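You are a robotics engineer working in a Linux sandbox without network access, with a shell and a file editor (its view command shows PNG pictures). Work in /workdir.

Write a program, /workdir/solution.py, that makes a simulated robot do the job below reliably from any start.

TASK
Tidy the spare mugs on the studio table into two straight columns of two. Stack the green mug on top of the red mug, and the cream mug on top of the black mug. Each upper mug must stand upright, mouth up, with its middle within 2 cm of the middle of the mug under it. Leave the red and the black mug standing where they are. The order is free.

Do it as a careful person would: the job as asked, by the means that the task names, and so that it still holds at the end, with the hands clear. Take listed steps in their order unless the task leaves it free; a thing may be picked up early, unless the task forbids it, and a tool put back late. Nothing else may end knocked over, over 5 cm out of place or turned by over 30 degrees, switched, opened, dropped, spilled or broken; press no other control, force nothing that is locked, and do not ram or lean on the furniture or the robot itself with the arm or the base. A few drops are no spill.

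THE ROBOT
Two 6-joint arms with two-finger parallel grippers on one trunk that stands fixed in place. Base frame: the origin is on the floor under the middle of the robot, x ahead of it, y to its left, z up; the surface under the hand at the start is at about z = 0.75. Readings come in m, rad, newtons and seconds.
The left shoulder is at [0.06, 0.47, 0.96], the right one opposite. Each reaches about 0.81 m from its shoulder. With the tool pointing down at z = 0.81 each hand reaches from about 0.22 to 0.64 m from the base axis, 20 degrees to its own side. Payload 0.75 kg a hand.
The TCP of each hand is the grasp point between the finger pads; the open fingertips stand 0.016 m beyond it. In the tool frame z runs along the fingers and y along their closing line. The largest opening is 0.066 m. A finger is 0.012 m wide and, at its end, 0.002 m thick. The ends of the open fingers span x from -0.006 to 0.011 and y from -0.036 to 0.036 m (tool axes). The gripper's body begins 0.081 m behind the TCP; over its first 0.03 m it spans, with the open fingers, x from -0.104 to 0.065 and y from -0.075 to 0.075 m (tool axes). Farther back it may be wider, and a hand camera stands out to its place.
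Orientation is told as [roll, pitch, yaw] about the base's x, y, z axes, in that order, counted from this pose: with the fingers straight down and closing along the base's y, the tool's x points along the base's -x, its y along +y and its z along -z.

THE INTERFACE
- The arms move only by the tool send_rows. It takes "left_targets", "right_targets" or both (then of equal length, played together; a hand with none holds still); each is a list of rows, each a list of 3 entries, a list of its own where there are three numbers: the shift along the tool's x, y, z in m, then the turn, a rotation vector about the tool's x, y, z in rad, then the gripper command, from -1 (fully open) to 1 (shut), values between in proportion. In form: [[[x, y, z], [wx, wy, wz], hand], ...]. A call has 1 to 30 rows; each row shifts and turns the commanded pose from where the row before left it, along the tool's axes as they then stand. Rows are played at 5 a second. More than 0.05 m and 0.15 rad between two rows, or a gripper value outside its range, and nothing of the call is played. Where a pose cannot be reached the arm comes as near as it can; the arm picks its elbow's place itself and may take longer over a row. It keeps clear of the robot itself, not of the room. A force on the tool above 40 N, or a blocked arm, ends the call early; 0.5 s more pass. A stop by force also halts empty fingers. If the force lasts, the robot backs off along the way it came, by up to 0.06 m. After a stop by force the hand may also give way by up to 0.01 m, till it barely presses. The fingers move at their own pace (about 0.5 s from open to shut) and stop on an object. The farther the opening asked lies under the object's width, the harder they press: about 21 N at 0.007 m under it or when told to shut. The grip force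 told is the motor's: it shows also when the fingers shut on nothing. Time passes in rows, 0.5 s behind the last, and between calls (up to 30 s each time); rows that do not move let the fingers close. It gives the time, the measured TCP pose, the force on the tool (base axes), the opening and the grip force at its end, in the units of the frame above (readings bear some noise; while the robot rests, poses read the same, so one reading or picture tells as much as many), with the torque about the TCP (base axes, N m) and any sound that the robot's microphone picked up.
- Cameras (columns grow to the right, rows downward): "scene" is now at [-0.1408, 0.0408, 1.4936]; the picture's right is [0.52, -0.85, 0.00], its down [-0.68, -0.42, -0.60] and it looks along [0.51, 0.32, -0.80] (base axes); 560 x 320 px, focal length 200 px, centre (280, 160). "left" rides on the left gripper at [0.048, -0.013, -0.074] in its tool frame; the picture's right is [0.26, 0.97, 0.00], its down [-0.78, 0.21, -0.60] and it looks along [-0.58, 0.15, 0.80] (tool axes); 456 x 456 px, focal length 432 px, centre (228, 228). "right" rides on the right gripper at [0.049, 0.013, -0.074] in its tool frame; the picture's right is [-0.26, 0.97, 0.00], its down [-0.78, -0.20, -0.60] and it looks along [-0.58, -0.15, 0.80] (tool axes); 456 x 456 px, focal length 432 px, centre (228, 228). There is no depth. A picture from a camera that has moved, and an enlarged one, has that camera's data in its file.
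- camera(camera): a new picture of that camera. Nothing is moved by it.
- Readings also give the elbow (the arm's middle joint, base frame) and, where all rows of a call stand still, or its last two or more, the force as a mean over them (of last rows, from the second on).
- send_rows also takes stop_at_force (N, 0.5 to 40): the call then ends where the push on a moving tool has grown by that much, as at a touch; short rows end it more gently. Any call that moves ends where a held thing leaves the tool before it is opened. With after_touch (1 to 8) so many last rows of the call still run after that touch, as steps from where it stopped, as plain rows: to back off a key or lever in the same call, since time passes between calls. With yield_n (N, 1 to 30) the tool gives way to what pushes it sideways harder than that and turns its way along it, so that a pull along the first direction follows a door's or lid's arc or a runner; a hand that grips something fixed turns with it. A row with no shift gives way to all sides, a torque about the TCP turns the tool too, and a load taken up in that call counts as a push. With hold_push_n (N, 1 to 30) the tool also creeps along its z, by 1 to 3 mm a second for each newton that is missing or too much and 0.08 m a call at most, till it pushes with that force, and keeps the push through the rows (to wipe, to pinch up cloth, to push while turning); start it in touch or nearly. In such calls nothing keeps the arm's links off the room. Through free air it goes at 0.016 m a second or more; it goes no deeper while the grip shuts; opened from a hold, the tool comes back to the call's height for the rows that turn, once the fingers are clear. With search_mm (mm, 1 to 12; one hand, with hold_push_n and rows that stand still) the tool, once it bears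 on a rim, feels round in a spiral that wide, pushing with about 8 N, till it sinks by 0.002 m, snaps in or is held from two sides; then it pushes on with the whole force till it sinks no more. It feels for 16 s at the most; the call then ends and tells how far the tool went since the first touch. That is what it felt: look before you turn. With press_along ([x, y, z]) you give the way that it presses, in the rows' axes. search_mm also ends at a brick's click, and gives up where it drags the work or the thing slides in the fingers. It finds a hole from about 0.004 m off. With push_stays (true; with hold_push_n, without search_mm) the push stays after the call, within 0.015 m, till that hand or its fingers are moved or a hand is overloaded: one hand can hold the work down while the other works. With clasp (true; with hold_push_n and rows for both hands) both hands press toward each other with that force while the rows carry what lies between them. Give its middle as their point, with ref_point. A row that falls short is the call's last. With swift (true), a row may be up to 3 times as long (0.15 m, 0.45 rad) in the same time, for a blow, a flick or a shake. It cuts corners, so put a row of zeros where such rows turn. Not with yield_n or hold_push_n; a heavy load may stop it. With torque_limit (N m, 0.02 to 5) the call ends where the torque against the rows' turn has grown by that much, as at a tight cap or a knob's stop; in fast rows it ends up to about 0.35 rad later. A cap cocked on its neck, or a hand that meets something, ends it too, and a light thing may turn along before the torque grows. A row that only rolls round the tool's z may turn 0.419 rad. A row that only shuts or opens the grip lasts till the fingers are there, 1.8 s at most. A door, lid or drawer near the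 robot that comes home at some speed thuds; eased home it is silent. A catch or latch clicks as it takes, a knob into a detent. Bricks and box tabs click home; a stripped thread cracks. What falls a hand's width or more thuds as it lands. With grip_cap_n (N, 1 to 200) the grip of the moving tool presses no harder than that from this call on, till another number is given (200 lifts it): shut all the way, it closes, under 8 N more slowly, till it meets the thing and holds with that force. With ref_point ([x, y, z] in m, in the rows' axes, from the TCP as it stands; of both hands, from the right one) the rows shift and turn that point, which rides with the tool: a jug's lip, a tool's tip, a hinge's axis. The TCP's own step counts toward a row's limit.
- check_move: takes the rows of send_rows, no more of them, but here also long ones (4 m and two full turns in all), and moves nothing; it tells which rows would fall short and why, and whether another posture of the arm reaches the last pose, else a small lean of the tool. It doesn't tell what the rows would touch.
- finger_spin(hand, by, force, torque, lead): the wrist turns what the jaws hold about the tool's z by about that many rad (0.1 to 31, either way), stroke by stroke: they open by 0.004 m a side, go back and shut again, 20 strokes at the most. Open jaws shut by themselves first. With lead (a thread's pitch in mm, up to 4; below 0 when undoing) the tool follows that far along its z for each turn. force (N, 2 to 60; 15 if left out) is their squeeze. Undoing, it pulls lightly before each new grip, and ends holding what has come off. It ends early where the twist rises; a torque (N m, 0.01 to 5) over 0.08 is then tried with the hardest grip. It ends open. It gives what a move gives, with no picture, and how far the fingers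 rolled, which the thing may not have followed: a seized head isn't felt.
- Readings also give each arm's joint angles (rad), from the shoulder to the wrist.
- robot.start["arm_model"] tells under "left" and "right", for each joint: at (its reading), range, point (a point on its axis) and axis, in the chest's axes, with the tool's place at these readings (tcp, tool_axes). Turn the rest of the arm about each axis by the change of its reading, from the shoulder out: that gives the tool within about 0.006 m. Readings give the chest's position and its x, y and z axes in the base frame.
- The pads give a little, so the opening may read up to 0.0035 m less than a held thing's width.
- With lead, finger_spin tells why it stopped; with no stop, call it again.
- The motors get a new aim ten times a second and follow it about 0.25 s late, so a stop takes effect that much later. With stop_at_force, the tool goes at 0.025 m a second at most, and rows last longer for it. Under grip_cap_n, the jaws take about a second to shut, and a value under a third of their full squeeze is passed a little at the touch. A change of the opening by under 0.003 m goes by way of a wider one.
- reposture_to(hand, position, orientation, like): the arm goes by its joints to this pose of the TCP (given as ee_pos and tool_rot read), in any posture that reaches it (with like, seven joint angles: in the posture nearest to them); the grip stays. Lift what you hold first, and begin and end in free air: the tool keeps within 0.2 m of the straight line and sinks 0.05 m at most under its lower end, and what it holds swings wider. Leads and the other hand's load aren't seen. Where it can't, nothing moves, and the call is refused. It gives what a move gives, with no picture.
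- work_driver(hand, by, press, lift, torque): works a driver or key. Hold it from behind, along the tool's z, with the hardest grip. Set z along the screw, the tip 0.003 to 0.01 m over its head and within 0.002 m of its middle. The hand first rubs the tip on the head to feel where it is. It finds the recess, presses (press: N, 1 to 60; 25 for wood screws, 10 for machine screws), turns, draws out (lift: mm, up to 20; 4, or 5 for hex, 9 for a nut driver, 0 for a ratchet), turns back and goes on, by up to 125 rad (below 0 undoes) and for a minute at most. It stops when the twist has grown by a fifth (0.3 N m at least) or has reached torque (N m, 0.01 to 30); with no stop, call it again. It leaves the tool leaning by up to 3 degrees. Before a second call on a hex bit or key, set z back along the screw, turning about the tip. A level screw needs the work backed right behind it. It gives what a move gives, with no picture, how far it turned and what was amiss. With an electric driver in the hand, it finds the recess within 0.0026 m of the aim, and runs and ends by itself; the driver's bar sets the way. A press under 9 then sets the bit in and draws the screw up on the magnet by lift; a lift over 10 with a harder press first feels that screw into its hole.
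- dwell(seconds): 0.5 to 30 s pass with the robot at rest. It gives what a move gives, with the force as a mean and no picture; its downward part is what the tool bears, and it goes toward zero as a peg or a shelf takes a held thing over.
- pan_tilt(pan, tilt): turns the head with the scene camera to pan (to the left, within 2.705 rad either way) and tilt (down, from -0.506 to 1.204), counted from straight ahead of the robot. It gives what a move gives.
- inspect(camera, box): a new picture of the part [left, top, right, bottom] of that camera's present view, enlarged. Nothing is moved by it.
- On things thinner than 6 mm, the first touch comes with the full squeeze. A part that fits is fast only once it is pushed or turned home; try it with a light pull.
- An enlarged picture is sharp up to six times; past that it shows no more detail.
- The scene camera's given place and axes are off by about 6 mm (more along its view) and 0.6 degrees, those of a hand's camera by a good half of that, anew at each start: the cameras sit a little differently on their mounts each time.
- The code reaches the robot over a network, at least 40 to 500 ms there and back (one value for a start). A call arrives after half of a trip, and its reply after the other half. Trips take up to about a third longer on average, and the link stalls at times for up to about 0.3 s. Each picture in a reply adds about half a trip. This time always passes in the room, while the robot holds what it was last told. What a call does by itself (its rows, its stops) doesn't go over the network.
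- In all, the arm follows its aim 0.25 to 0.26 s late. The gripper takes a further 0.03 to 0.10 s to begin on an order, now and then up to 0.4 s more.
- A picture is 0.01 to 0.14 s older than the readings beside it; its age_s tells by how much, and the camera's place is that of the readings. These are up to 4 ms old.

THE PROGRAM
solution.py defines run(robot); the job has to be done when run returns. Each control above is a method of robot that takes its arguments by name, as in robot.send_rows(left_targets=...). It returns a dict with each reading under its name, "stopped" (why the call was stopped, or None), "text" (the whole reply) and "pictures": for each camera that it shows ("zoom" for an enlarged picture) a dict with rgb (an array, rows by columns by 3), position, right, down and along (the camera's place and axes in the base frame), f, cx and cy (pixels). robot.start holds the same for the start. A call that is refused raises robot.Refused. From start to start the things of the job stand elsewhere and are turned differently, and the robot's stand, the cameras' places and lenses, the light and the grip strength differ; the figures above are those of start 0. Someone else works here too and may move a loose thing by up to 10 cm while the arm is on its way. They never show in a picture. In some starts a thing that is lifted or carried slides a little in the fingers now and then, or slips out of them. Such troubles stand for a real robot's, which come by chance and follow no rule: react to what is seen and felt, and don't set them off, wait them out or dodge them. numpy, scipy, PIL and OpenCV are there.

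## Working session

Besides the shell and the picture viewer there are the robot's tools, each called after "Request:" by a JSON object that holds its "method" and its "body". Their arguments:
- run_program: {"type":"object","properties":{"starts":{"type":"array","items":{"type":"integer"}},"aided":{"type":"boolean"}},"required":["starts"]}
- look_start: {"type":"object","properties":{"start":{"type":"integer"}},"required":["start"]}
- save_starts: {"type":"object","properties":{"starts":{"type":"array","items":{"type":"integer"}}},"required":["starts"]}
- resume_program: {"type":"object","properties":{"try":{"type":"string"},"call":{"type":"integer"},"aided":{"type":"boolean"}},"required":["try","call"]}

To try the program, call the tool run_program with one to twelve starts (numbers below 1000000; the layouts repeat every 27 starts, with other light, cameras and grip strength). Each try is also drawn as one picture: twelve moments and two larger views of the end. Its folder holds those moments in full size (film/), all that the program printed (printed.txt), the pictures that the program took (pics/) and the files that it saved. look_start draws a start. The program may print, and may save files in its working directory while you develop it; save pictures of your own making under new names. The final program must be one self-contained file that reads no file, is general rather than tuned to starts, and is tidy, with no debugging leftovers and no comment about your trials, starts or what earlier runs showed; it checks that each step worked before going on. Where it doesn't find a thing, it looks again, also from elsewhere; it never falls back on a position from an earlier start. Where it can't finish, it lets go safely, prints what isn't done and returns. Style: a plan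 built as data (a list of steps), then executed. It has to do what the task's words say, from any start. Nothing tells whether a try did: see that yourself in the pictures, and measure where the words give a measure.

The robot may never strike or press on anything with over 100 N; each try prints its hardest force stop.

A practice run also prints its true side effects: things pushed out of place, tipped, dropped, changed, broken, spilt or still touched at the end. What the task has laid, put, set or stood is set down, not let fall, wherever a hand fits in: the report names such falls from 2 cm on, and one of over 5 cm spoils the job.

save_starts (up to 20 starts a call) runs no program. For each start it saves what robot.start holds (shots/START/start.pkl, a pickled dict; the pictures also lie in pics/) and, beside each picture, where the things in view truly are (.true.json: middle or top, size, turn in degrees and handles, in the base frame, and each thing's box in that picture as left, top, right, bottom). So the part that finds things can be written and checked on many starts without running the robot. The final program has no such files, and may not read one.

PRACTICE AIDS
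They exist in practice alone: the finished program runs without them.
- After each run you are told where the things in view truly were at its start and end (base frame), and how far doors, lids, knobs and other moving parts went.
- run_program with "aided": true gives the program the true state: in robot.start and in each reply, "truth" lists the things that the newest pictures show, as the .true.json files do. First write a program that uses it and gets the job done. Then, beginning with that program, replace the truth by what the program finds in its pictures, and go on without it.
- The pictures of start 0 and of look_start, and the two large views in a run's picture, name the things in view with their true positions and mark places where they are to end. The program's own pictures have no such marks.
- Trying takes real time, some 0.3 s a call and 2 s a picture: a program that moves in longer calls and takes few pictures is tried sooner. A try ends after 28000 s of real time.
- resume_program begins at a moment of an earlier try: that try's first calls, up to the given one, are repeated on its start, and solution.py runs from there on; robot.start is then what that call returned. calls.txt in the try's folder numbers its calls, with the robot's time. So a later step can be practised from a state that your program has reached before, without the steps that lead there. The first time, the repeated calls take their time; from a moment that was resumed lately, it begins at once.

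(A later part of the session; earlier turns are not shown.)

View /tmp/s2012.png

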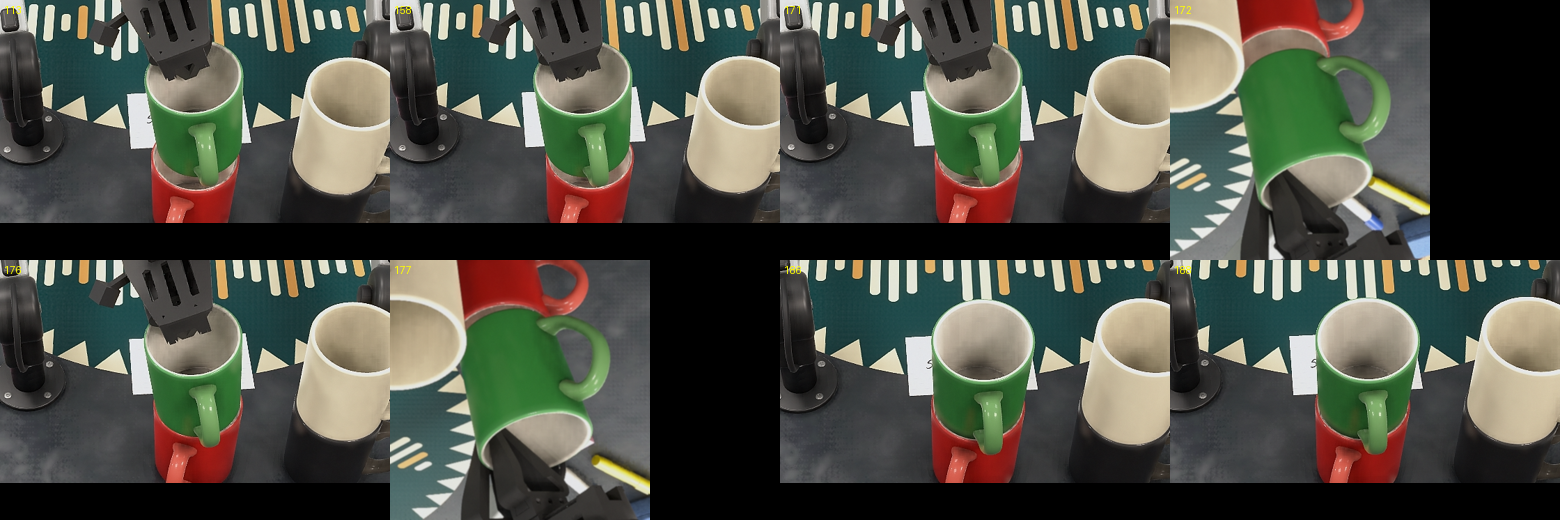

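Request:
{"method": "run_program", "body": {"starts": [2024,2025,2026,2027,2028,2029,2030,2031,2032,2033,2034,2035]}}

```text
start 2024: the program ran to its end; ended at 224 s after 121 calls; force stops 0; side effects: none; picture: runs/039_start2024/film.png
truly, at the start (base frame, m): mug middle [0.315, 0.259, 0.797], turned -90.0 degrees; mug middle [0.357, 0.106, 0.797], turned 33.0 degrees; mug middle [0.283, -0.328, 0.797], turned -90.0 degrees; mug middle [0.333, -0.096, 0.797], turned 4.0 degrees; host boom swivel middle [0.464, -0.137, 0.847], turned to -0.0 degrees (shut 0.0, open 40.0); binder clip middle [0.46, -0.24, 0.758], turned -70.0 degrees; guest boom swivel middle [0.454, 0.221, 0.847], turned to -0.0 degrees (shut 0.0, open 40.0); index card middle [0.48, 0.05, 0.75], its own corners [[0.439, 0.111, 0.75], [0.445, -0.015, 0.75], [0.521, -0.011, 0.75], [0.515, 0.115, 0.75]], 100% lying open; pen middle [0.53, -0.31, 0.755], turned -86.0 degrees; memory card middle [0.446, -0.402, 0.751], turned -98.0 degrees; host boom arm middle [0.716, -0.155, 0.939], turned to -0.0 degrees (shut 0.0, open 45.0); memory card middle [0.441, -0.447, 0.751], turned -78.0 degrees
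truly, at the end (base frame, m): mug middle [0.357, 0.106, 0.889], turned 35.0 degrees; mug middle [0.357, 0.106, 0.797], turned 33.0 degrees; mug middle [0.333, -0.097, 0.889], turned 0.0 degrees; mug middle [0.333, -0.095, 0.797], turned 4.0 degrees; guest fader middle [0.29, -0.585, 0.788], slid to 0.06 (shut 0.0, open 0.06); guest gain knob middle [0.363, -0.585, 0.789], turned to 135.0 degrees (shut 0.0, open 270.0); guest mute button middle [0.322, -0.585, 0.783], slid to -0.0 (shut 0.0, open 0.002); memory card middle [0.441, -0.447, 0.751], turned -78.0 degrees; highlighter middle [0.452, 0.469, 0.758], turned 8.0 degrees; memory card middle [0.446, -0.402, 0.751], turned -98.0 degrees; host fader middle [0.29, -0.635, 0.788], slid to 0.06 (shut 0.0, open 0.06); host gain knob middle [0.363, -0.635, 0.789], turned to 135.0 degrees (shut 0.0, open 270.0); highlighter cap middle [0.446, 0.516, 0.759], turned 8.0 degrees; guest boom swivel middle [0.454, 0.221, 0.847], turned to -0.0 degrees (shut 0.0, open 40.0); host mute button middle [0.322, -0.635, 0.783], slid to -0.0 (shut 0.0, open 0.002); recording console cord middle [0.454, -0.534, 0.758]
truly, parts that move: host boom swivel turns from 0 (shut) to 40 (open) degrees: -0 at the start, -0 to -0 on the way, -0 at the end; guest boom swivel turns from 0 (shut) to 40 (open) degrees: -0 at the start, -0 to -0 on the way, -0 at the end; host boom arm turns from 0 (shut) to 45 (open) degrees: -0 at the start, -0 to -0 on the way, -0 at the end; dial turns from 0 (shut) to 355 (open) degrees: 0 at the start, 0 to 0 on the way, 0 at the end; guest gain knob turns from 0 (shut) to 270 (open) degrees: 135 at the start, 135 to 135 on the way, 135 at the end; guest fader slides from 0 (shut) to 60 (open) mm: 60 at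 the start, 60 to 60 on the way, 60 at the end; guest mute button slides from 0 (shut) to 2 (open) mm: -0 at the start, -0 to -0 on the way, -0 at the end; host gain knob turns from 0 (shut) to 270 (open) degrees: 135 at the start, 135 to 135 on the way, 135 at the end
green on red: done
cream on black: done

start 2025: the program ran to its end; ended at 208 s after 103 calls; force stops 0; side effects: none; picture: runs/039_start2025/film.png
truly, at the start (base frame, m): mug middle [0.418, 0.353, 0.797], turned -90.0 degrees; mug middle [0.331, 0.093, 0.797], turned -6.0 degrees; mug middle [0.273, -0.116, 0.797], turned -90.0 degrees; mug middle [0.404, -0.036, 0.797], turned 57.0 degrees; guest boom swivel middle [0.504, 0.221, 0.847], turned to -0.0 degrees (shut 0.0, open 40.0); host boom swivel middle [0.514, -0.137, 0.847], turned to -0.0 degrees (shut 0.0, open 40.0); sticky notes middle [0.53, 0.335, 0.755], turned -84.0 degrees; index card middle [0.53, 0.05, 0.75], its own corners [[0.489, 0.111, 0.75], [0.495, -0.015, 0.75], [0.571, -0.011, 0.75], [0.565, 0.115, 0.75]], 100% lying open; highlighter middle [0.502, 0.469, 0.758], turned 8.0 degrees; binder clip middle [0.51, -0.24, 0.758], turned -70.0 degrees
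truly, at the end (base frame, m): mug middle [0.33, 0.099, 0.889], turned 15.0 degrees; mug middle [0.331, 0.093, 0.797], turned -6.0 degrees; mug middle [0.401, -0.034, 0.889], turned 68.0 degrees; mug middle [0.404, -0.036, 0.797], turned 57.0 degrees; guest fader middle [0.34, -0.585, 0.788], slid to 0.06 (shut 0.0, open 0.06); guest mute button middle [0.372, -0.585, 0.783], slid to -0.0 (shut 0.0, open 0.002); guest gain knob middle [0.413, -0.585, 0.789], turned to 135.0 degrees (shut 0.0, open 270.0); host fader middle [0.34, -0.635, 0.788], slid to 0.06 (shut 0.0, open 0.06); host mute button middle [0.372, -0.635, 0.783], slid to -0.0 (shut 0.0, open 0.002); host gain knob middle [0.413, -0.635, 0.789], turned to 135.0 degrees (shut 0.0, open 270.0); memory card middle [0.491, -0.447, 0.751], turned -78.0 degrees; highlighter middle [0.502, 0.469, 0.758], turned 8.0 degrees; memory card middle [0.496, -0.402, 0.751], turned -98.0 degrees; guest boom swivel middle [0.504, 0.221, 0.847], turned to -0.0 degrees (shut 0.0, open 40.0); highlighter cap middle [0.496, 0.516, 0.759], turned 8.0 degrees; dial middle [0.38, 0.68, 0.798], turned to 0.0 degrees (shut 0.0, open 355.0)
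truly, parts that move: guest boom swivel turns from 0 (shut) to 40 (open) degrees: -0 at the start, -0 to -0 on the way, -0 at the end; host boom swivel turns from 0 (shut) to 40 (open) degrees: -0 at the start, -0 to -0 on the way, -0 at the end; dial turns from 0 (shut) to 355 (open) degrees: 0 at the start, 0 to 0 on the way, 0 at the end; guest fader slides from 0 (shut) to 60 (open) mm: 60 at the start, 60 to 60 on the way, 60 at the end; guest mute button slides from 0 (shut) to 2 (open) mm: -0 at the start, -0 to -0 on the way, -0 at the end; guest gain knob turns from 0 (shut) to 270 (open) degrees: 135 at the start, 135 to 135 on the way, 135 at the end; host fader slides from 0 (shut) to 60 (open) mm: 60 at the start, 60 to 60 on the way, 60 at the end; host mute button slides from 0 (shut) to 2 (open) mm: -0 at the start, -0 to -0 on the way, -0 at the end
green on red: done
cream on black: done

start 2026: the program ran to its end; ended at 158 s after 108 calls; force stops 0; side effects: none; picture: runs/039_start2026/film.png
truly, at the start (base frame, m): mug middle [0.344, 0.164, 0.797], turned -90.0 degrees; mug middle [0.236, 0.062, 0.797], turned -107.0 degrees; mug middle [0.37, -0.298, 0.797], turned -90.0 degrees; mug middle [0.325, -0.099, 0.797], turned 63.0 degrees; host boom swivel middle [0.464, -0.187, 0.847], turned to -0.0 degrees (shut 0.0, open 40.0); guest boom swivel middle [0.454, 0.171, 0.847], turned to -0.0 degrees (shut 0.0, open 40.0); binder clip middle [0.46, -0.29, 0.758], turned -70.0 degrees; index card middle [0.48, 0.0, 0.75], its own corners [[0.439, 0.061, 0.75], [0.445, -0.065, 0.75], [0.521, -0.062, 0.75], [0.515, 0.065, 0.75]], 100% lying open; pen middle [0.53, -0.36, 0.755], turned -86.0 degrees; host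 boom arm middle [0.716, -0.205, 0.939], turned to -0.0 degrees (shut 0.0, open 45.0); sticky notes middle [0.48, 0.285, 0.755], turned -84.0 degrees; memory card middle [0.446, -0.452, 0.751], turned -98.0 degrees; guest boom arm middle [0.71, 0.216, 0.948], turned to -0.0 degrees (shut 0.0, open 45.0); memory card middle [0.441, -0.497, 0.751], turned -78.0 degrees; highlighter middle [0.452, 0.419, 0.758], turned 8.0 degrees; marker pen middle [0.51, 0.41, 0.758], turned -5.0 degrees
truly, at the end (base frame, m): mug middle [0.236, 0.062, 0.889], turned -107.0 degrees; mug middle [0.236, 0.062, 0.797], turned -108.0 degrees; mug middle [0.324, -0.098, 0.889], turned 66.0 degrees; mug middle [0.325, -0.099, 0.797], turned 64.0 degrees; dial middle [0.33, 0.63, 0.798], turned to 0.0 degrees (shut 0.0, open 355.0); highlighter cap middle [0.446, 0.466, 0.759], turned 8.0 degrees; memory card middle [0.446, -0.452, 0.751], turned -98.0 degrees; highlighter middle [0.452, 0.419, 0.758], turned 8.0 degrees; memory card middle [0.441, -0.497, 0.751], turned -78.0 degrees; guest gain knob middle [0.363, -0.635, 0.789], turned to 135.0 degrees (shut 0.0, open 270.0); guest fader middle [0.29, -0.635, 0.788], slid to 0.06 (shut 0.0, open 0.06); sponge middle [0.46, 0.55, 0.766]; kitchen timer middle [0.33, 0.63, 0.767], turned -80.0 degrees; binder clip middle [0.46, -0.29, 0.758], turned -70.0 degrees; recording console cord middle [0.454, -0.584, 0.758]; host boom swivel middle [0.464, -0.187, 0.847], turned to -0.0 degrees (shut 0.0, open 40.0)
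truly, parts that move: host boom swivel turns from 0 (shut) to 40 (open) degrees: -0 at the start, -0 to -0 on the way, -0 at the end; guest boom swivel turns from 0 (shut) to 40 (open) degrees: -0 at the start, -0 to -0 on the way, -0 at the end; host boom arm turns from 0 (shut) to 45 (open) degrees: -0 at the start, -0 to -0 on the way, -0 at the end; guest boom arm turns from 0 (shut) to 45 (open) degrees: -0 at the start, -0 to -0 on the way, -0 at the end; dial turns from 0 (shut) to 355 (open) degrees: 0 at the start, 0 to 0 on the way, 0 at the end; guest gain knob turns from 0 (shut) to 270 (open) degrees: 135 at the start, 135 to 135 on the way, 135 at the end; guest fader slides from 0 (shut) to 60 (open) mm: 60 at the start, 60 to 60 on the way, 60 at the end; guest mute button slides from 0 (shut) to 2 (open) mm: -0 at the start, -0 to -0 on the way, -0 at the end
green on red: done
cream on black: done

start 2027: the program ran to its end; ended at 212 s after 138 calls; force stops 0; side effects: none; picture: runs/039_start2027/film.png
truly, at the start (base frame, m): mug middle [0.387, 0.394, 0.797], turned -90.0 degrees; mug middle [0.315, 0.174, 0.797], turned 114.0 degrees; mug middle [0.323, -0.36, 0.797], turned -90.0 degrees; mug middle [0.351, -0.084, 0.797], turned 159.0 degrees; guest boom swivel middle [0.504, 0.221, 0.847], turned to -0.0 degrees (shut 0.0, open 40.0); host boom swivel middle [0.514, -0.137, 0.847], turned to -0.0 degrees (shut 0.0, open 40.0); binder clip middle [0.51, -0.24, 0.758], turned -70.0 degrees
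truly, at the end (base frame, m): mug middle [0.316, 0.175, 0.889], turned 109.0 degrees; mug middle [0.315, 0.174, 0.797], turned 114.0 degrees; mug middle [0.351, -0.083, 0.889], turned 159.0 degrees; mug middle [0.351, -0.084, 0.797], turned 159.0 degrees; guest fader middle [0.34, -0.585, 0.788], slid to 0.06 (shut 0.0, open 0.06); guest mute button middle [0.372, -0.585, 0.783], slid to -0.0 (shut 0.0, open 0.002); guest gain knob middle [0.413, -0.585, 0.789], turned to 135.0 degrees (shut 0.0, open 270.0); host fader middle [0.34, -0.635, 0.788], slid to 0.06 (shut 0.0, open 0.06); host mute button middle [0.372, -0.635, 0.783], slid to -0.0 (shut 0.0, open 0.002); host gain knob middle [0.413, -0.635, 0.789], turned to 135.0 degrees (shut 0.0, open 270.0); highlighter middle [0.502, 0.469, 0.758], turned 8.0 degrees; guest boom swivel middle [0.504, 0.221, 0.847], turned to -0.0 degrees (shut 0.0, open 40.0); highlighter cap middle [0.496, 0.516, 0.759], turned 8.0 degrees; memory card middle [0.491, -0.447, 0.751], turned -78.0 degrees; dial middle [0.38, 0.68, 0.798], turned to 0.0 degrees (shut 0.0, open 355.0); memory card middle [0.496, -0.402, 0.751], turned -98.0 degrees
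truly, parts that move: guest boom swivel turns from 0 (shut) to 40 (open) degrees: -0 at the start, -0 to -0 on the way, -0 at the end; host boom swivel turns from 0 (shut) to 40 (open) degrees: -0 at the start, -0 to -0 on the way, -0 at the end; dial turns from 0 (shut) to 355 (open) degrees: 0 at the start, 0 to 0 on the way, 0 at the end; guest fader slides from 0 (shut) to 60 (open) mm: 60 at the start, 60 to 60 on the way, 60 at the end; guest mute button slides from 0 (shut) to 2 (open) mm: -0 at the start, -0 to -0 on the way, -0 at the end; guest gain knob turns from 0 (shut) to 270 (open) degrees: 135 at the start, 135 to 135 on the way, 135 at the end; host fader slides from 0 (shut) to 60 (open) mm: 60 at the start, 60 to 60 on the way, 60 at the end; host mute button slides from 0 (shut) to 2 (open) mm: -0 at the start, -0 to -0 on the way, -0 at the end
Setback: the green mug is no longer at the fingers.
Setback: the fingers do not hold the mug's wall.
green on red: done
cream on black: done

start 2028: the program ran to its end; ended at 224 s after 144 calls; force stops 0; side effects: none; picture: runs/039_start2028/film.png
truly, at the start (base frame, m): mug middle [0.389, 0.298, 0.797], turned -90.0 degrees; mug middle [0.284, 0.144, 0.797], turned 153.0 degrees; mug middle [0.294, -0.179, 0.797], turned -90.0 degrees; mug middle [0.295, 0.002, 0.797], turned 82.0 degrees; guest boom swivel middle [0.504, 0.221, 0.847], turned to -0.0 degrees (shut 0.0, open 40.0); host boom swivel middle [0.514, -0.137, 0.847], turned to -0.0 degrees (shut 0.0, open 40.0); index card middle [0.53, 0.05, 0.75], its own corners [[0.489, 0.111, 0.75], [0.495, -0.016, 0.75], [0.571, -0.012, 0.75], [0.565, 0.115, 0.75]], 100% lying open; sticky notes middle [0.53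, 0.335, 0.755], turned -84.0 degrees; binder clip middle [0.51, -0.24, 0.758], turned -70.0 degrees; highlighter middle [0.502, 0.469, 0.758], turned 8.0 degrees; marker pen middle [0.56, 0.46, 0.758], turned -5.0 degrees; guest boom arm middle [0.76, 0.266, 0.948], turned to -0.0 degrees (shut 0.0, open 45.0); highlighter cap middle [0.496, 0.516, 0.759], turned 8.0 degrees; pen middle [0.58, -0.31, 0.755], turned -86.0 degrees; host boom arm middle [0.766, -0.155, 0.939], turned to -0.0 degrees (shut 0.0, open 45.0); marker pen cap middle [0.565, 0.507, 0.759], turned -5.0 degrees
truly, at the end (base frame, m): mug middle [0.284, 0.145, 0.889], turned 151.0 degrees; mug middle [0.284, 0.144, 0.797], turned 153.0 degrees; mug middle [0.291, 0.002, 0.889], turned 96.0 degrees; mug middle [0.295, 0.002, 0.797], turned 82.0 degrees; guest fader middle [0.34, -0.585, 0.788], slid to 0.06 (shut 0.0, open 0.06); guest mute button middle [0.372, -0.585, 0.783], slid to -0.0 (shut 0.0, open 0.002); guest gain knob middle [0.413, -0.585, 0.789], turned to 135.0 degrees (shut 0.0, open 270.0); host fader middle [0.34, -0.635, 0.788], slid to 0.06 (shut 0.0, open 0.06); host mute button middle [0.372, -0.635, 0.783], slid to -0.0 (shut 0.0, open 0.002); host gain knob middle [0.413, -0.635, 0.789], turned to 135.0 degrees (shut 0.0, open 270.0); memory card middle [0.491, -0.447, 0.751], turned -78.0 degrees; memory card middle [0.496, -0.402, 0.751], turned -98.0 degrees; highlighter middle [0.502, 0.469, 0.758], turned 8.0 degrees; recording console cord middle [0.504, -0.534, 0.758]; highlighter cap middle [0.496, 0.516, 0.759], turned 8.0 degrees; guest boom swivel middle [0.504, 0.221, 0.847], turned to -0.0 degrees (shut 0.0, open 40.0)
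truly, parts that move: guest boom swivel turns from 0 (shut) to 40 (open) degrees: -0 at the start, -0 to -0 on the way, -0 at the end; host boom swivel turns from 0 (shut) to 40 (open) degrees: -0 at the start, -0 to -0 on the way, -0 at the end; guest boom arm turns from 0 (shut) to 45 (open) degrees: -0 at the start, -0 to -0 on the way, -0 at the end; host boom arm turns from 0 (shut) to 45 (open) degrees: -0 at the start, -0 to -0 on the way, -0 at the end; dial turns from 0 (shut) to 355 (open) degrees: 0 at the start, 0 to 0 on the way, 0 at the end; guest fader slides from 0 (shut) to 60 (open) mm: 60 at the start, 60 to 60 on the way, 60 at the end; guest mute button slides from 0 (shut) to 2 (open) mm: -0 at the start, -0 to -0 on the way, -0 at the end; guest gain knob turns from 0 (shut) to 270 (open) degrees: 135 at the start, 135 to 135 on the way, 135 at the end
Setback: the green mug is no longer at the fingers.
Setback: the fingers do not hold the mug's wall.
green on red: done
cream on black: done

start 2029: the program ran to its end; ended at 160 s after 97 calls; force stops 0; side effects: none; picture: runs/039_start2029/film.png
truly, at the start (base frame, m): mug middle [0.412, 0.257, 0.797], turned -90.0 degrees; mug middle [0.391, 0.081, 0.797], turned 32.0 degrees; mug middle [0.41, -0.363, 0.797], turned -90.0 degrees; mug middle [0.266, -0.136, 0.797], turned 153.0 degrees; guest boom swivel middle [0.504, 0.171, 0.847], turned to -0.0 degrees (shut 0.0, open 40.0); host boom swivel middle [0.514, -0.187, 0.847], turned to -0.0 degrees (shut 0.0, open 40.0); index card middle [0.53, 0.0, 0.75], its own corners [[0.489, 0.061, 0.75], [0.495, -0.066, 0.75], [0.571, -0.062, 0.75], [0.565, 0.065, 0.75]], 100% lying open; binder clip middle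 [0.51, -0.29, 0.758], turned -70.0 degrees; sticky notes middle [0.53, 0.285, 0.755], turned -84.0 degrees; pen middle [0.58, -0.36, 0.755], turned -86.0 degrees; highlighter middle [0.502, 0.419, 0.758], turned 8.0 degrees
truly, at the end (base frame, m): mug middle [0.391, 0.081, 0.889], turned 35.0 degrees; mug middle [0.391, 0.081, 0.797], turned 32.0 degrees; mug middle [0.266, -0.136, 0.889], turned 152.0 degrees; mug middle [0.266, -0.136, 0.797], turned 153.0 degrees; guest fader middle [0.34, -0.635, 0.788], slid to 0.06 (shut 0.0, open 0.06); dial middle [0.38, 0.63, 0.798], turned to 0.0 degrees (shut 0.0, open 355.0); guest mute button middle [0.372, -0.635, 0.783], slid to -0.0 (shut 0.0, open 0.002); guest gain knob middle [0.413, -0.635, 0.789], turned to 135.0 degrees (shut 0.0, open 270.0); memory card middle [0.496, -0.452, 0.751], turned -98.0 degrees; memory card middle [0.491, -0.497, 0.751], turned -78.0 degrees; highlighter cap middle [0.496, 0.466, 0.759], turned 8.0 degrees; highlighter middle [0.502, 0.419, 0.758], turned 8.0 degrees; kitchen timer middle [0.38, 0.63, 0.767], turned -80.0 degrees; host fader middle [0.34, -0.685, 0.788], slid to 0.06 (shut 0.0, open 0.06); host gain knob middle [0.413, -0.685, 0.789], turned to 135.0 degrees (shut 0.0, open 270.0); sponge middle [0.51, 0.55, 0.766]
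truly, parts that move: guest boom swivel turns from 0 (shut) to 40 (open) degrees: -0 at the start, -0 to -0 on the way, -0 at the end; host boom swivel turns from 0 (shut) to 40 (open) degrees: -0 at the start, -0 to -0 on the way, -0 at the end; dial turns from 0 (shut) to 355 (open) degrees: 0 at the start, 0 to 0 on the way, 0 at the end; guest gain knob turns from 0 (shut) to 270 (open) degrees: 135 at the start, 135 to 135 on the way, 135 at the end; guest boom arm turns from 0 (shut) to 45 (open) degrees: -0 at the start, -0 to -0 on the way, -0 at the end; host boom arm turns from 0 (shut) to 45 (open) degrees: -0 at the start, -0 to -0 on the way, -0 at the end; guest mute button slides from 0 (shut) to 2 (open) mm: -0 at the start, -0 to -0 on the way, -0 at the end; guest fader slides from 0 (shut) to 60 (open) mm: 60 at the start, 60 to 60 on the way, 60 at the end
green on red: done
cream on black: done

start 2030: the program ran to its end; ended at 140 s after 102 calls; force stops 0; side effects: none; picture: runs/039_start2030/film.png
truly, at the start (base frame, m): mug middle [0.301, 0.241, 0.797], turned -90.0 degrees; mug middle [0.29, 0.086, 0.797], turned -13.0 degrees; mug middle [0.23, -0.115, 0.797], turned -90.0 degrees; mug middle [0.335, -0.041, 0.797], turned 92.0 degrees; guest boom swivel middle [0.454, 0.221, 0.847], turned to -0.0 degrees (shut 0.0, open 40.0); host boom swivel middle [0.464, -0.137, 0.847], turned to -0.0 degrees (shut 0.0, open 40.0); sticky notes middle [0.48, 0.335, 0.755], turned -84.0 degrees; guest boom arm middle [0.71, 0.266, 0.948], turned to -0.0 degrees (shut 0.0, open 45.0); index card middle [0.48, 0.05, 0.75], its own corners [[0.439, 0.111, 0.75], [0.445, -0.015, 0.75], [0.521, -0.011, 0.75],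 [0.515, 0.115, 0.75]], 100% lying open; highlighter middle [0.452, 0.469, 0.758], turned 8.0 degrees; marker pen middle [0.51, 0.46, 0.758], turned -5.0 degrees; binder clip middle [0.46, -0.24, 0.758], turned -70.0 degrees; highlighter cap middle [0.446, 0.516, 0.759], turned 8.0 degrees; marker pen cap middle [0.515, 0.507, 0.759], turned -5.0 degrees; square pot middle [0.774, 0.157, 0.815], turned -103.0 degrees
truly, at the end (base frame, m): mug middle [0.291, 0.09, 0.889], turned 0.0 degrees; mug middle [0.29, 0.086, 0.797], turned -13.0 degrees; mug middle [0.336, -0.041, 0.889], turned 89.0 degrees; mug middle [0.335, -0.041, 0.797], turned 93.0 degrees; guest gain knob middle [0.363, -0.585, 0.789], turned to 135.0 degrees (shut 0.0, open 270.0); guest fader middle [0.29, -0.585, 0.788], slid to 0.06 (shut 0.0, open 0.06); guest mute button middle [0.322, -0.585, 0.783], slid to -0.0 (shut 0.0, open 0.002); memory card middle [0.441, -0.447, 0.751], turned -78.0 degrees; highlighter middle [0.452, 0.469, 0.758], turned 8.0 degrees; memory card middle [0.446, -0.402, 0.751], turned -98.0 degrees; host gain knob middle [0.363, -0.635, 0.789], turned to 135.0 degrees (shut 0.0, open 270.0); host fader middle [0.29, -0.635, 0.788], slid to 0.06 (shut 0.0, open 0.06); guest boom swivel middle [0.454, 0.221, 0.847], turned to -0.0 degrees (shut 0.0, open 40.0); highlighter cap middle [0.446, 0.516, 0.759], turned 8.0 degrees; host mute button middle [0.322, -0.635, 0.783], slid to -0.0 (shut 0.0, open 0.002); recording console cord middle [0.454, -0.534, 0.758]
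truly, parts that move: guest boom swivel turns from 0 (shut) to 40 (open) degrees: -0 at the start, -0 to -0 on the way, -0 at the end; host boom swivel turns from 0 (shut) to 40 (open) degrees: -0 at the start, -0 to -0 on the way, -0 at the end; guest boom arm turns from 0 (shut) to 45 (open) degrees: -0 at the start, -0 to -0 on the way, -0 at the end; dial turns from 0 (shut) to 355 (open) degrees: 0 at the start, 0 to 0 on the way, 0 at the end; guest gain knob turns from 0 (shut) to 270 (open) degrees: 135 at the start, 135 to 135 on the way, 135 at the end; guest fader slides from 0 (shut) to 60 (open) mm: 60 at the start, 60 to 60 on the way, 60 at the end; host gain knob turns from 0 (shut) to 270 (open) degrees: 135 at the start, 135 to 135 on the way, 135 at the end; host fader slides from 0 (shut) to 60 (open) mm: 60 at the start, 60 to 60 on the way, 60 at the end
green on red: done
cream on black: done

start 2031: the program ran to its end; ended at 136 s after 99 calls; force stops 0; side effects: none; picture: runs/039_start2031/film.png
truly, at the start (base frame, m): mug middle [0.298, 0.37, 0.797], turned -90.0 degrees; mug middle [0.364, 0.08, 0.797], turned -111.0 degrees; mug middle [0.338, -0.263, 0.797], turned -90.0 degrees; mug middle [0.365, -0.091, 0.797], turned 55.0 degrees; host boom swivel middle [0.464, -0.187, 0.847], turned to -0.0 degrees (shut 0.0, open 40.0); binder clip middle [0.46, -0.29, 0.758], turned -70.0 degrees; guest boom swivel middle [0.454, 0.171, 0.847], turned to -0.0 degrees (shut 0.0, open 40.0); index card middle [0.48, 0.0, 0.75], its own corners [[0.439, 0.061, 0.75], [0.445, -0.065, 0.75], [0.521, -0.062, 0.75], [0.515, 0.065, 0.75]], 100% lying open; pen middle [0.53, -0.36, 0.755], turned -86.0 degrees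; host boom arm middle [0.716, -0.205, 0.939], turned to -0.0 degrees (shut 0.0, open 45.0); memory card middle [0.446, -0.452, 0.751], turned -98.0 degrees; sticky notes middle [0.48, 0.285, 0.755], turned -84.0 degrees; guest boom arm middle [0.71, 0.216, 0.948], turned to -0.0 degrees (shut 0.0, open 45.0)
truly, at the end (base frame, m): mug middle [0.363, 0.08, 0.889], turned -112.0 degrees; mug middle [0.364, 0.08, 0.797], turned -111.0 degrees; mug middle [0.363, -0.09, 0.889], turned 62.0 degrees; mug middle [0.365, -0.091, 0.797], turned 55.0 degrees; dial middle [0.33, 0.63, 0.798], turned to 0.0 degrees (shut 0.0, open 355.0); highlighter cap middle [0.446, 0.466, 0.759], turned 8.0 degrees; memory card middle [0.446, -0.452, 0.751], turned -98.0 degrees; memory card middle [0.441, -0.497, 0.751], turned -78.0 degrees; highlighter middle [0.452, 0.419, 0.758], turned 8.0 degrees; guest gain knob middle [0.363, -0.635, 0.789], turned to 135.0 degrees (shut 0.0, open 270.0); guest fader middle [0.29, -0.635, 0.788], slid to 0.06 (shut 0.0, open 0.06); guest mute button middle [0.322, -0.635, 0.783], slid to -0.0 (shut 0.0, open 0.002); sponge middle [0.46, 0.55, 0.766]; kitchen timer middle [0.33, 0.63, 0.767], turned -80.0 degrees; binder clip middle [0.46, -0.29, 0.758], turned -70.0 degrees; recording console cord middle [0.454, -0.584, 0.758]
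truly, parts that move: host boom swivel turns from 0 (shut) to 40 (open) degrees: -0 at the start, -0 to -0 on the way, -0 at the end; guest boom swivel turns from 0 (shut) to 40 (open) degrees: -0 at the start, -0 to -0 on the way, -0 at the end; host boom arm turns from 0 (shut) to 45 (open) degrees: -0 at the start, -0 to -0 on the way, -0 at the end; guest boom arm turns from 0 (shut) to 45 (open) degrees: -0 at the start, -0 to -0 on the way, -0 at the end; dial turns from 0 (shut) to 355 (open) degrees: 0 at the start, 0 to 0 on the way, 0 at the end; guest gain knob turns from 0 (shut) to 270 (open) degrees: 135 at the start, 135 to 135 on the way, 135 at the end; guest fader slides from 0 (shut) to 60 (open) mm: 60 at the start, 60 to 60 on the way, 60 at the end; guest mute button slides from 0 (shut) to 2 (open) mm: -0 at the start, -0 to -0 on the way, -0 at the end
green on red: done
cream on black: done

start 2032: the program ran to its end; ended at 166 s after 111 calls; force stops 0; side effects: none; picture: runs/039_start2032/film.png
truly, at the start (base frame, m): mug middle [0.417, 0.252, 0.797], turned -90.0 degrees; mug middle [0.28, 0.187, 0.797], turned 164.0 degrees; mug middle [0.289, -0.219, 0.797], turned -90.0 degrees; mug middle [0.439, 0.027, 0.797], turned -15.0 degrees; host boom swivel middle [0.564, -0.087, 0.847], turned to -0.0 degrees (shut 0.0, open 40.0); guest boom swivel middle [0.554, 0.271, 0.847], turned to -0.0 degrees (shut 0.0, open 40.0); binder clip middle [0.56, -0.19, 0.758], turned -70.0 degrees; index card middle [0.58, 0.1, 0.75], its own corners [[0.539, 0.161, 0.75], [0.545, 0.035, 0.75], [0.621, 0.039, 0.75], [0.615, 0.165, 0.75]], 100% lying open
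truly, at the end (base frame, m): mug middle [0.282, 0.192, 0.889], turned 147.0 degrees; mug middle [0.28, 0.187, 0.797], turned 164.0 degrees; mug middle [0.439, 0.027, 0.889], turned -17.0 degrees; mug middle [0.439, 0.028, 0.797], turned -15.0 degrees; guest fader middle [0.39, -0.535, 0.788], slid to 0.06 (shut 0.0, open 0.06); guest mute button middle [0.422, -0.535, 0.783], slid to -0.0 (shut 0.0, open 0.002); host fader middle [0.39, -0.585, 0.788], slid to 0.06 (shut 0.0, open 0.06); guest gain knob middle [0.463, -0.535, 0.789], turned to 135.0 degrees (shut 0.0, open 270.0); host mute button middle [0.422, -0.585, 0.783], slid to -0.0 (shut 0.0, open 0.002); music fader middle [0.33, -0.635, 0.788], slid to 0.0 (shut 0.0, open 0.06); host gain knob middle [0.463, -0.585, 0.789], turned to 135.0 degrees (shut 0.0, open 270.0); jingle button middle [0.422, -0.635, 0.783], slid to -0.0 (shut 0.0, open 0.002); guest boom swivel middle [0.554, 0.271, 0.847], turned to -0.0 degrees (shut 0.0, open 40.0); headphone volume knob middle [0.4, -0.7, 0.789], turned to 135.0 degrees (shut 0.0, open 270.0); memory card middle [0.541, -0.397, 0.751], turned -78.0 degrees; highlighter middle [0.552, 0.519, 0.758], turned 8.0 degrees
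truly, parts that move: host boom swivel turns from 0 (shut) to 40 (open) degrees: -0 at the start, -0 to -0 on the way, -0 at the end; guest boom swivel turns from 0 (shut) to 40 (open) degrees: -0 at the start, -0 to -0 on the way, -0 at the end; dial turns from 0 (shut) to 355 (open) degrees: 0 at the start, 0 to 0 on the way, 0 at the end; headphone volume knob turns from 0 (shut) to 270 (open) degrees: 135 at the start, 135 to 135 on the way, 135 at the end; guest fader slides from 0 (shut) to 60 (open) mm: 60 at the start, 60 to 60 on the way, 60 at the end; guest mute button slides from 0 (shut) to 2 (open) mm: -0 at the start, -0 to -0 on the way, -0 at the end; host fader slides from 0 (shut) to 60 (open) mm: 60 at the start, 60 to 60 on the way, 60 at the end; guest gain knob turns from 0 (shut) to 270 (open) degrees: 135 at the start, 135 to 135 on the way, 135 at the end
Setback: the green mug is no longer at the fingers.
green on red: done
cream on black: done

start 2033: the program ran to its end; ended at 162 s after 125 calls; force stops 0; side effects: none; picture: runs/039_start2033/film.png
truly, at the start (base frame, m): mug middle [0.46, 0.258, 0.797], turned -90.0 degrees; mug middle [0.467, 0.103, 0.797], turned -76.0 degrees; mug middle [0.286, -0.218, 0.797], turned -90.0 degrees; mug middle [0.41, -0.096, 0.797], turned 179.0 degrees; host boom swivel middle [0.564, -0.187, 0.847], turned to -0.0 degrees (shut 0.0, open 40.0); guest boom swivel middle [0.554, 0.171, 0.847], turned to -0.0 degrees (shut 0.0, open 40.0); binder clip middle [0.56, -0.29, 0.758], turned -70.0 degrees; index card middle [0.58, 0.0, 0.75], its own corners [[0.539, 0.061, 0.75], [0.545, -0.066, 0.75], [0.621, -0.062, 0.75], [0.615, 0.065, 0.75]], 100% lying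 open; sticky notes middle [0.58, 0.285, 0.755], turned -84.0 degrees
truly, at the end (base frame, m): mug middle [0.466, 0.102, 0.889], turned -82.0 degrees; mug middle [0.467, 0.102, 0.797], turned -76.0 degrees; mug middle [0.411, -0.092, 0.889], turned 167.0 degrees; mug middle [0.41, -0.096, 0.797], turned 179.0 degrees; guest fader middle [0.39, -0.635, 0.788], slid to 0.06 (shut 0.0, open 0.06); dial middle [0.43, 0.63, 0.798], turned to 0.0 degrees (shut 0.0, open 355.0); guest mute button middle [0.422, -0.635, 0.783], slid to -0.0 (shut 0.0, open 0.002); guest gain knob middle [0.463, -0.635, 0.789], turned to 135.0 degrees (shut 0.0, open 270.0); kitchen timer middle [0.43, 0.63, 0.767], turned -80.0 degrees; highlighter cap middle [0.546, 0.466, 0.759], turned 8.0 degrees; memory card middle [0.546, -0.452, 0.751], turned -98.0 degrees; memory card middle [0.541, -0.497, 0.751], turned -78.0 degrees; host mute button middle [0.422, -0.685, 0.783], slid to -0.0 (shut 0.0, open 0.002); highlighter middle [0.552, 0.419, 0.758], turned 8.0 degrees; host gain knob middle [0.463, -0.685, 0.789], turned to 135.0 degrees (shut 0.0, open 270.0); sponge middle [0.56, 0.55, 0.766]
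truly, parts that move: host boom swivel turns from 0 (shut) to 40 (open) degrees: -0 at the start, -0 to -0 on the way, -0 at the end; guest boom swivel turns from 0 (shut) to 40 (open) degrees: -0 at the start, -0 to -0 on the way, -0 at the end; dial turns from 0 (shut) to 355 (open) degrees: 0 at the start, 0 to 0 on the way, 0 at the end; guest gain knob turns from 0 (shut) to 270 (open) degrees: 135 at the start, 135 to 135 on the way, 135 at the end; host gain knob turns from 0 (shut) to 270 (open) degrees: 135 at the start, 135 to 135 on the way, 135 at the end; music fader slides from 0 (shut) to 60 (open) mm: 0 at the start, 0 to 0 on the way, 0 at the end; guest mute button slides from 0 (shut) to 2 (open) mm: -0 at the start, -0 to -0 on the way, -0 at the end; guest boom arm turns from 0 (shut) to 45 (open) degrees: -0 at the start, -0 to -0 on the way, -0 at the end
green on red: done
cream on black: done

start 2034: the program ran to its end; ended at 157 s after 118 calls; force stops 0; side effects: none; picture: runs/039_start2034/film.png
truly, at the start (base frame, m): mug middle [0.301, 0.316, 0.797], turned -90.0 degrees; mug middle [0.364, 0.128, 0.797], turned -131.0 degrees; mug middle [0.353, -0.308, 0.797], turned -90.0 degrees; mug middle [0.261, -0.127, 0.797], turned 178.0 degrees; host boom swivel middle [0.464, -0.137, 0.847], turned to -0.0 degrees (shut 0.0, open 40.0); guest boom swivel middle [0.454, 0.221, 0.847], turned to -0.0 degrees (shut 0.0, open 40.0); binder clip middle [0.46, -0.24, 0.758], turned -70.0 degrees; index card middle [0.48, 0.05, 0.75], its own corners [[0.439, 0.111, 0.75], [0.445, -0.015, 0.75], [0.521, -0.012, 0.75], [0.515, 0.115, 0.75]], 100% lying open; sticky notes middle [0.48, 0.335, 0.755], turned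 -84.0 degrees; pen middle [0.53, -0.31, 0.755], turned -86.0 degrees; host boom arm middle [0.716, -0.155, 0.939], turned to -0.0 degrees (shut 0.0, open 45.0); guest boom arm middle [0.71, 0.266, 0.948], turned to -0.0 degrees (shut 0.0, open 45.0); memory card middle [0.446, -0.402, 0.751], turned -98.0 degrees
truly, at the end (base frame, m): mug middle [0.363, 0.129, 0.889], turned -135.0 degrees; mug middle [0.364, 0.128, 0.797], turned -131.0 degrees; mug middle [0.261, -0.126, 0.889], turned 176.0 degrees; mug middle [0.261, -0.127, 0.797], turned 178.0 degrees; guest gain knob middle [0.363, -0.585, 0.789], turned to 135.0 degrees (shut 0.0, open 270.0); guest fader middle [0.29, -0.585, 0.788], slid to 0.06 (shut 0.0, open 0.06); guest mute button middle [0.322, -0.585, 0.783], slid to -0.0 (shut 0.0, open 0.002); memory card middle [0.441, -0.447, 0.751], turned -78.0 degrees; highlighter middle [0.452, 0.469, 0.758], turned 8.0 degrees; memory card middle [0.446, -0.402, 0.751], turned -98.0 degrees; highlighter cap middle [0.446, 0.516, 0.759], turned 8.0 degrees; guest boom swivel middle [0.454, 0.221, 0.847], turned to -0.0 degrees (shut 0.0, open 40.0); host gain knob middle [0.363, -0.635, 0.789], turned to 135.0 degrees (shut 0.0, open 270.0); host fader middle [0.29, -0.635, 0.788], slid to 0.06 (shut 0.0, open 0.06); host mute button middle [0.322, -0.635, 0.783], slid to -0.0 (shut 0.0, open 0.002); recording console cord middle [0.454, -0.534, 0.758]
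truly, parts that move: host boom swivel turns from 0 (shut) to 40 (open) degrees: -0 at the start, -0 to -0 on the way, -0 at the end; guest boom swivel turns from 0 (shut) to 40 (open) degrees: -0 at the start, -0 to -0 on the way, -0 at the end; host boom arm turns from 0 (shut) to 45 (open) degrees: -0 at the start, -0 to -0 on the way, -0 at the end; guest boom arm turns from 0 (shut) to 45 (open) degrees: -0 at the start, -0 to -0 on the way, -0 at the end; dial turns from 0 (shut) to 355 (open) degrees: 0 at the start, 0 to 0 on the way, 0 at the end; guest gain knob turns from 0 (shut) to 270 (open) degrees: 135 at the start, 135 to 135 on the way, 135 at the end; guest fader slides from 0 (shut) to 60 (open) mm: 60 at the start, 60 to 60 on the way, 60 at the end; guest mute button slides from 0 (shut) to 2 (open) mm: -0 at the start, -0 to -0 on the way, -0 at the end
Setback: the green mug is no longer at the fingers.
green on red: done
cream on black: done

start 2035: the program ran to its end; ended at 184 s after 143 calls; force stops 0; side effects: none; picture: runs/039_start2035/film.png
truly, at the start (base frame, m): mug middle [0.381, 0.208, 0.797], turned -90.0 degrees; mug middle [0.267, 0.065, 0.797], turned -96.0 degrees; mug middle [0.265, -0.321, 0.797], turned -90.0 degrees; mug middle [0.322, -0.121, 0.797], turned 163.0 degrees; host boom swivel middle [0.464, -0.187, 0.847], turned to -0.0 degrees (shut 0.0, open 40.0); guest boom swivel middle [0.454, 0.171, 0.847], turned to -0.0 degrees (shut 0.0, open 40.0); binder clip middle [0.46, -0.29, 0.758], turned -70.0 degrees; pen middle [0.53, -0.36, 0.755], turned -86.0 degrees; memory card middle [0.446, -0.452, 0.751], turned -98.0 degrees; host boom arm middle [0.716, -0.205, 0.939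], turned to -0.0 degrees (shut 0.0, open 45.0); memory card middle [0.441, -0.497, 0.751], turned -78.0 degrees; index card middle [0.48, 0.0, 0.75], its own corners [[0.439, 0.061, 0.75], [0.445, -0.065, 0.75], [0.521, -0.062, 0.75], [0.515, 0.065, 0.75]], 100% lying open; sticky notes middle [0.48, 0.285, 0.755], turned -84.0 degrees; recording console plug middle [0.533, -0.546, 0.755], turned -90.0 degrees; guest boom arm middle [0.71, 0.216, 0.948], turned to -0.0 degrees (shut 0.0, open 45.0); recording console cord middle [0.454, -0.584, 0.758]
truly, at the end (base frame, m): mug middle [0.265, 0.065, 0.889], turned -101.0 degrees; mug middle [0.267, 0.065, 0.797], turned -96.0 degrees; mug middle [0.321, -0.123, 0.889], turned 169.0 degrees; mug middle [0.322, -0.121, 0.797], turned 163.0 degrees; dial middle [0.33, 0.63, 0.798], turned to 0.0 degrees (shut 0.0, open 355.0); highlighter cap middle [0.446, 0.466, 0.759], turned 8.0 degrees; highlighter middle [0.452, 0.419, 0.758], turned 8.0 degrees; memory card middle [0.446, -0.452, 0.751], turned -98.0 degrees; memory card middle [0.441, -0.497, 0.751], turned -78.0 degrees; guest gain knob middle [0.363, -0.635, 0.789], turned to 135.0 degrees (shut 0.0, open 270.0); guest fader middle [0.29, -0.635, 0.788], slid to 0.06 (shut 0.0, open 0.06); guest mute button middle [0.322, -0.635, 0.783], slid to -0.0 (shut 0.0, open 0.002); sponge middle [0.46, 0.55, 0.766]; kitchen timer middle [0.33, 0.63, 0.767], turned -80.0 degrees; marker pen cap middle [0.515, 0.457, 0.759], turned -5.0 degrees; marker pen middle [0.51, 0.41, 0.758], turned -5.0 degrees
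truly, parts that move: host boom swivel turns from 0 (shut) to 40 (open) degrees: -0 at the start, -0 to -0 on the way, -0 at the end; guest boom swivel turns from 0 (shut) to 40 (open) degrees: -0 at the start, -0 to -0 on the way, -0 at the end; host boom arm turns from 0 (shut) to 45 (open) degrees: -0 at the start, -0 to -0 on the way, -0 at the end; guest boom arm turns from 0 (shut) to 45 (open) degrees: -0 at the start, -0 to -0 on the way, -0 at the end; dial turns from 0 (shut) to 355 (open) degrees: 0 at the start, 0 to 0 on the way, 0 at the end; guest gain knob turns from 0 (shut) to 270 (open) degrees: 135 at the start, 135 to 135 on the way, 135 at the end; guest fader slides from 0 (shut) to 60 (open) mm: 60 at the start, 60 to 60 on the way, 60 at the end; guest mute button slides from 0 (shut) to 2 (open) mm: -0 at the start, -0 to -0 on the way, -0 at the end
Setback: the cream mug is no longer at the fingers.
green on red: done
cream on black: done
```

```bash
cd /workdir && python3 - <<'EOF'
import numpy as np, glob
from PIL import Image, ImageDraw
E={2024:[(.357,.106,.357,.106),(.333,-.097,.333,-.095)],2025:[(.330,.099,.331,.093),(.401,-.034,.404,-.036)],
2026:[(.236,.062,.236,.062),(.324,-.098,.325,-.099)],2027:[(.316,.175,.315,.174),(.351,-.083,.351,-.084)],
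2028:[(.284,.145,.284,.144),(.291,.002,.295,.002)],2029:[(.391,.081,.391,.081),(.266,-.136,.266,-.136)],
2030:[(.291,.090,.290,.086),(.336,-.041,.335,-.041)],2031:[(.363,.080,.364,.080),(.363,-.090,.365,-.091)],
2032:[(.282,.192,.280,.187),(.439,.027,.439,.028)],2033:[(.466,.102,.467,.102),(.411,-.092,.410,-.096)],
2034:[(.363,.129,.364,.128),(.261,-.126,.261,-.127)],2035:[(.265,.065,.267,.065),(.321,-.123,.322,-.121)]}
print('max offset mm',max(1000*np.hypot(a-c,b-d) for v in E.values() for a,b,c,d in v))
def zooms(k): return sorted(glob.glob(f'runs/039_start{k}/pics/*_zoom.png'),key=lambda f:int(f.split('/')[-1].split('_')[0]))
o=Image.new('RGB',(6*250,4*230)); d=ImageDraw.Draw(o)
for i,k in enumerate(E):
    for j,f in enumerate(zooms(k)[-2:]):
        im=Image.open(f).convert('RGB').crop((106,0,454,320)).resize((250,230))
        x,y=((i%3)*2+j)*250,(i//3)*230
        o.paste(im,(x,y)); d.text((x+4,y+4),str(k),fill='yellow')
o.save('/tmp/ends039.png')
EOF
cat runs/03[89]_*/printed.txt | sort | uniq -c; cmp solution.py dev/main_v7.py && cmp solution.py runs/039_start2035/solution.py && echo "final file = tested file"; grep -nE "open\(|pickle|truth|import |TODO|sys\.path" solution.py
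```

```text
max offset mm 6.082762530298225
      5 Setback: the cream mug is no longer at the fingers.
      3 Setback: the fingers do not hold the mug's wall.
      1 Setback: the green mug does not stand straight on the red one.
      7 Setback: the green mug is no longer at the fingers.
     24 cream on black: done
     24 green on red: done
final file = tested file
7:from contextlib import suppress
8:from dataclasses import dataclass, replace
10:import cv2
11:import numpy as np
12:from scipy.spatial.transform import Rotation
```

View /tmp/ends039.png

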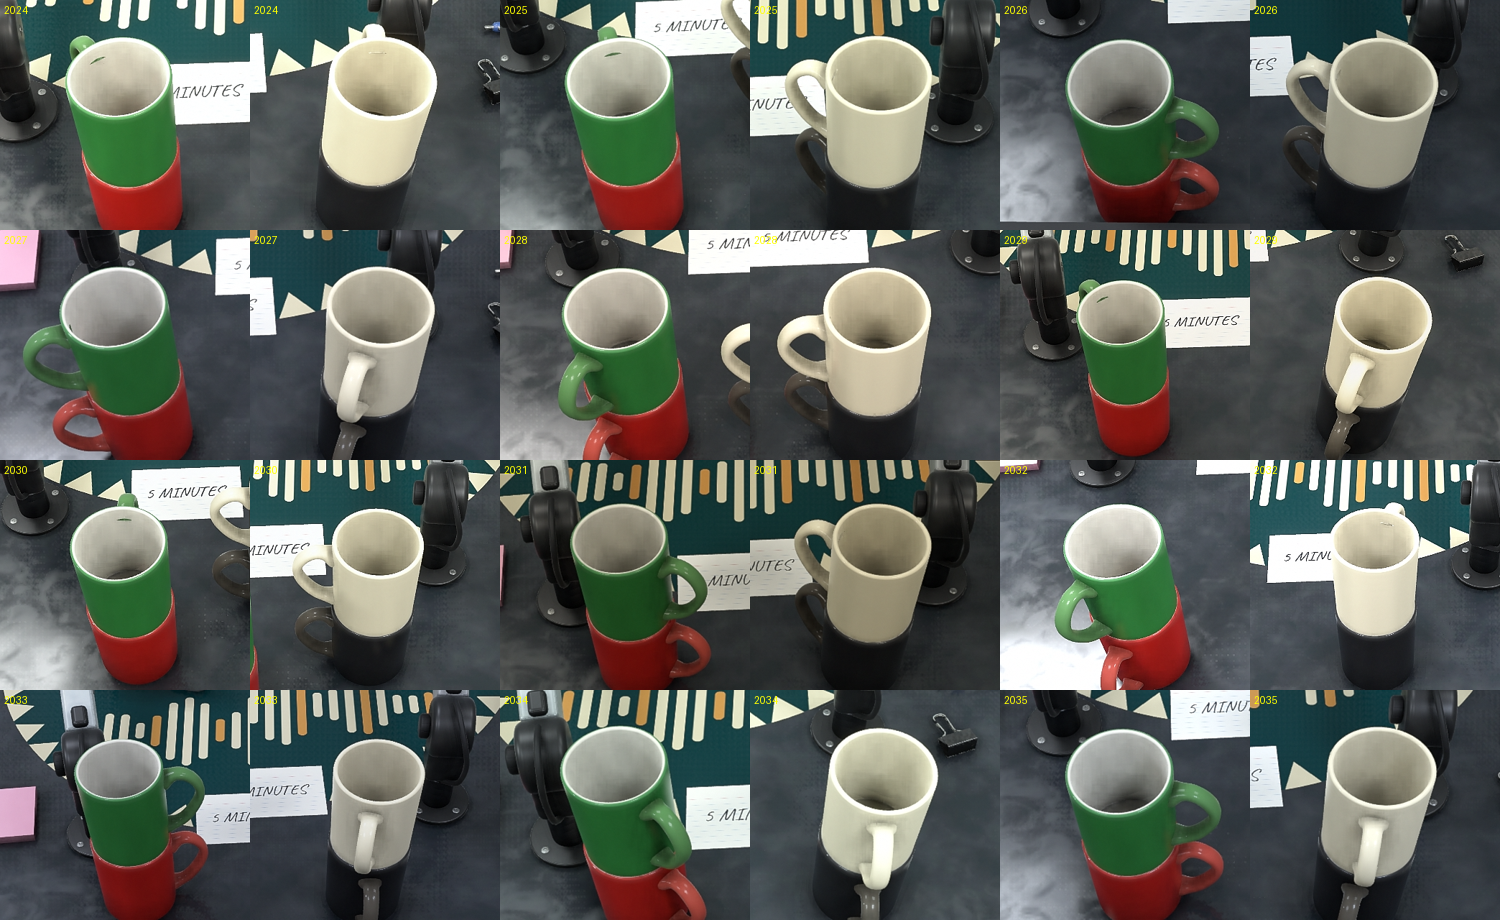

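```bash
cd /workdir && python3 - <<'EOF'
from PIL import Image
o=Image.new('RGB',(1280,1200))
for i,k in enumerate((2027,2028)):
    o.paste(Image.open(f'runs/039_start{k}/film.png').convert('RGB').crop((0,0,1280,600)),(0,600*i))
o.save('/tmp/slips039.png')
EOF
```

```text
(no output)
```

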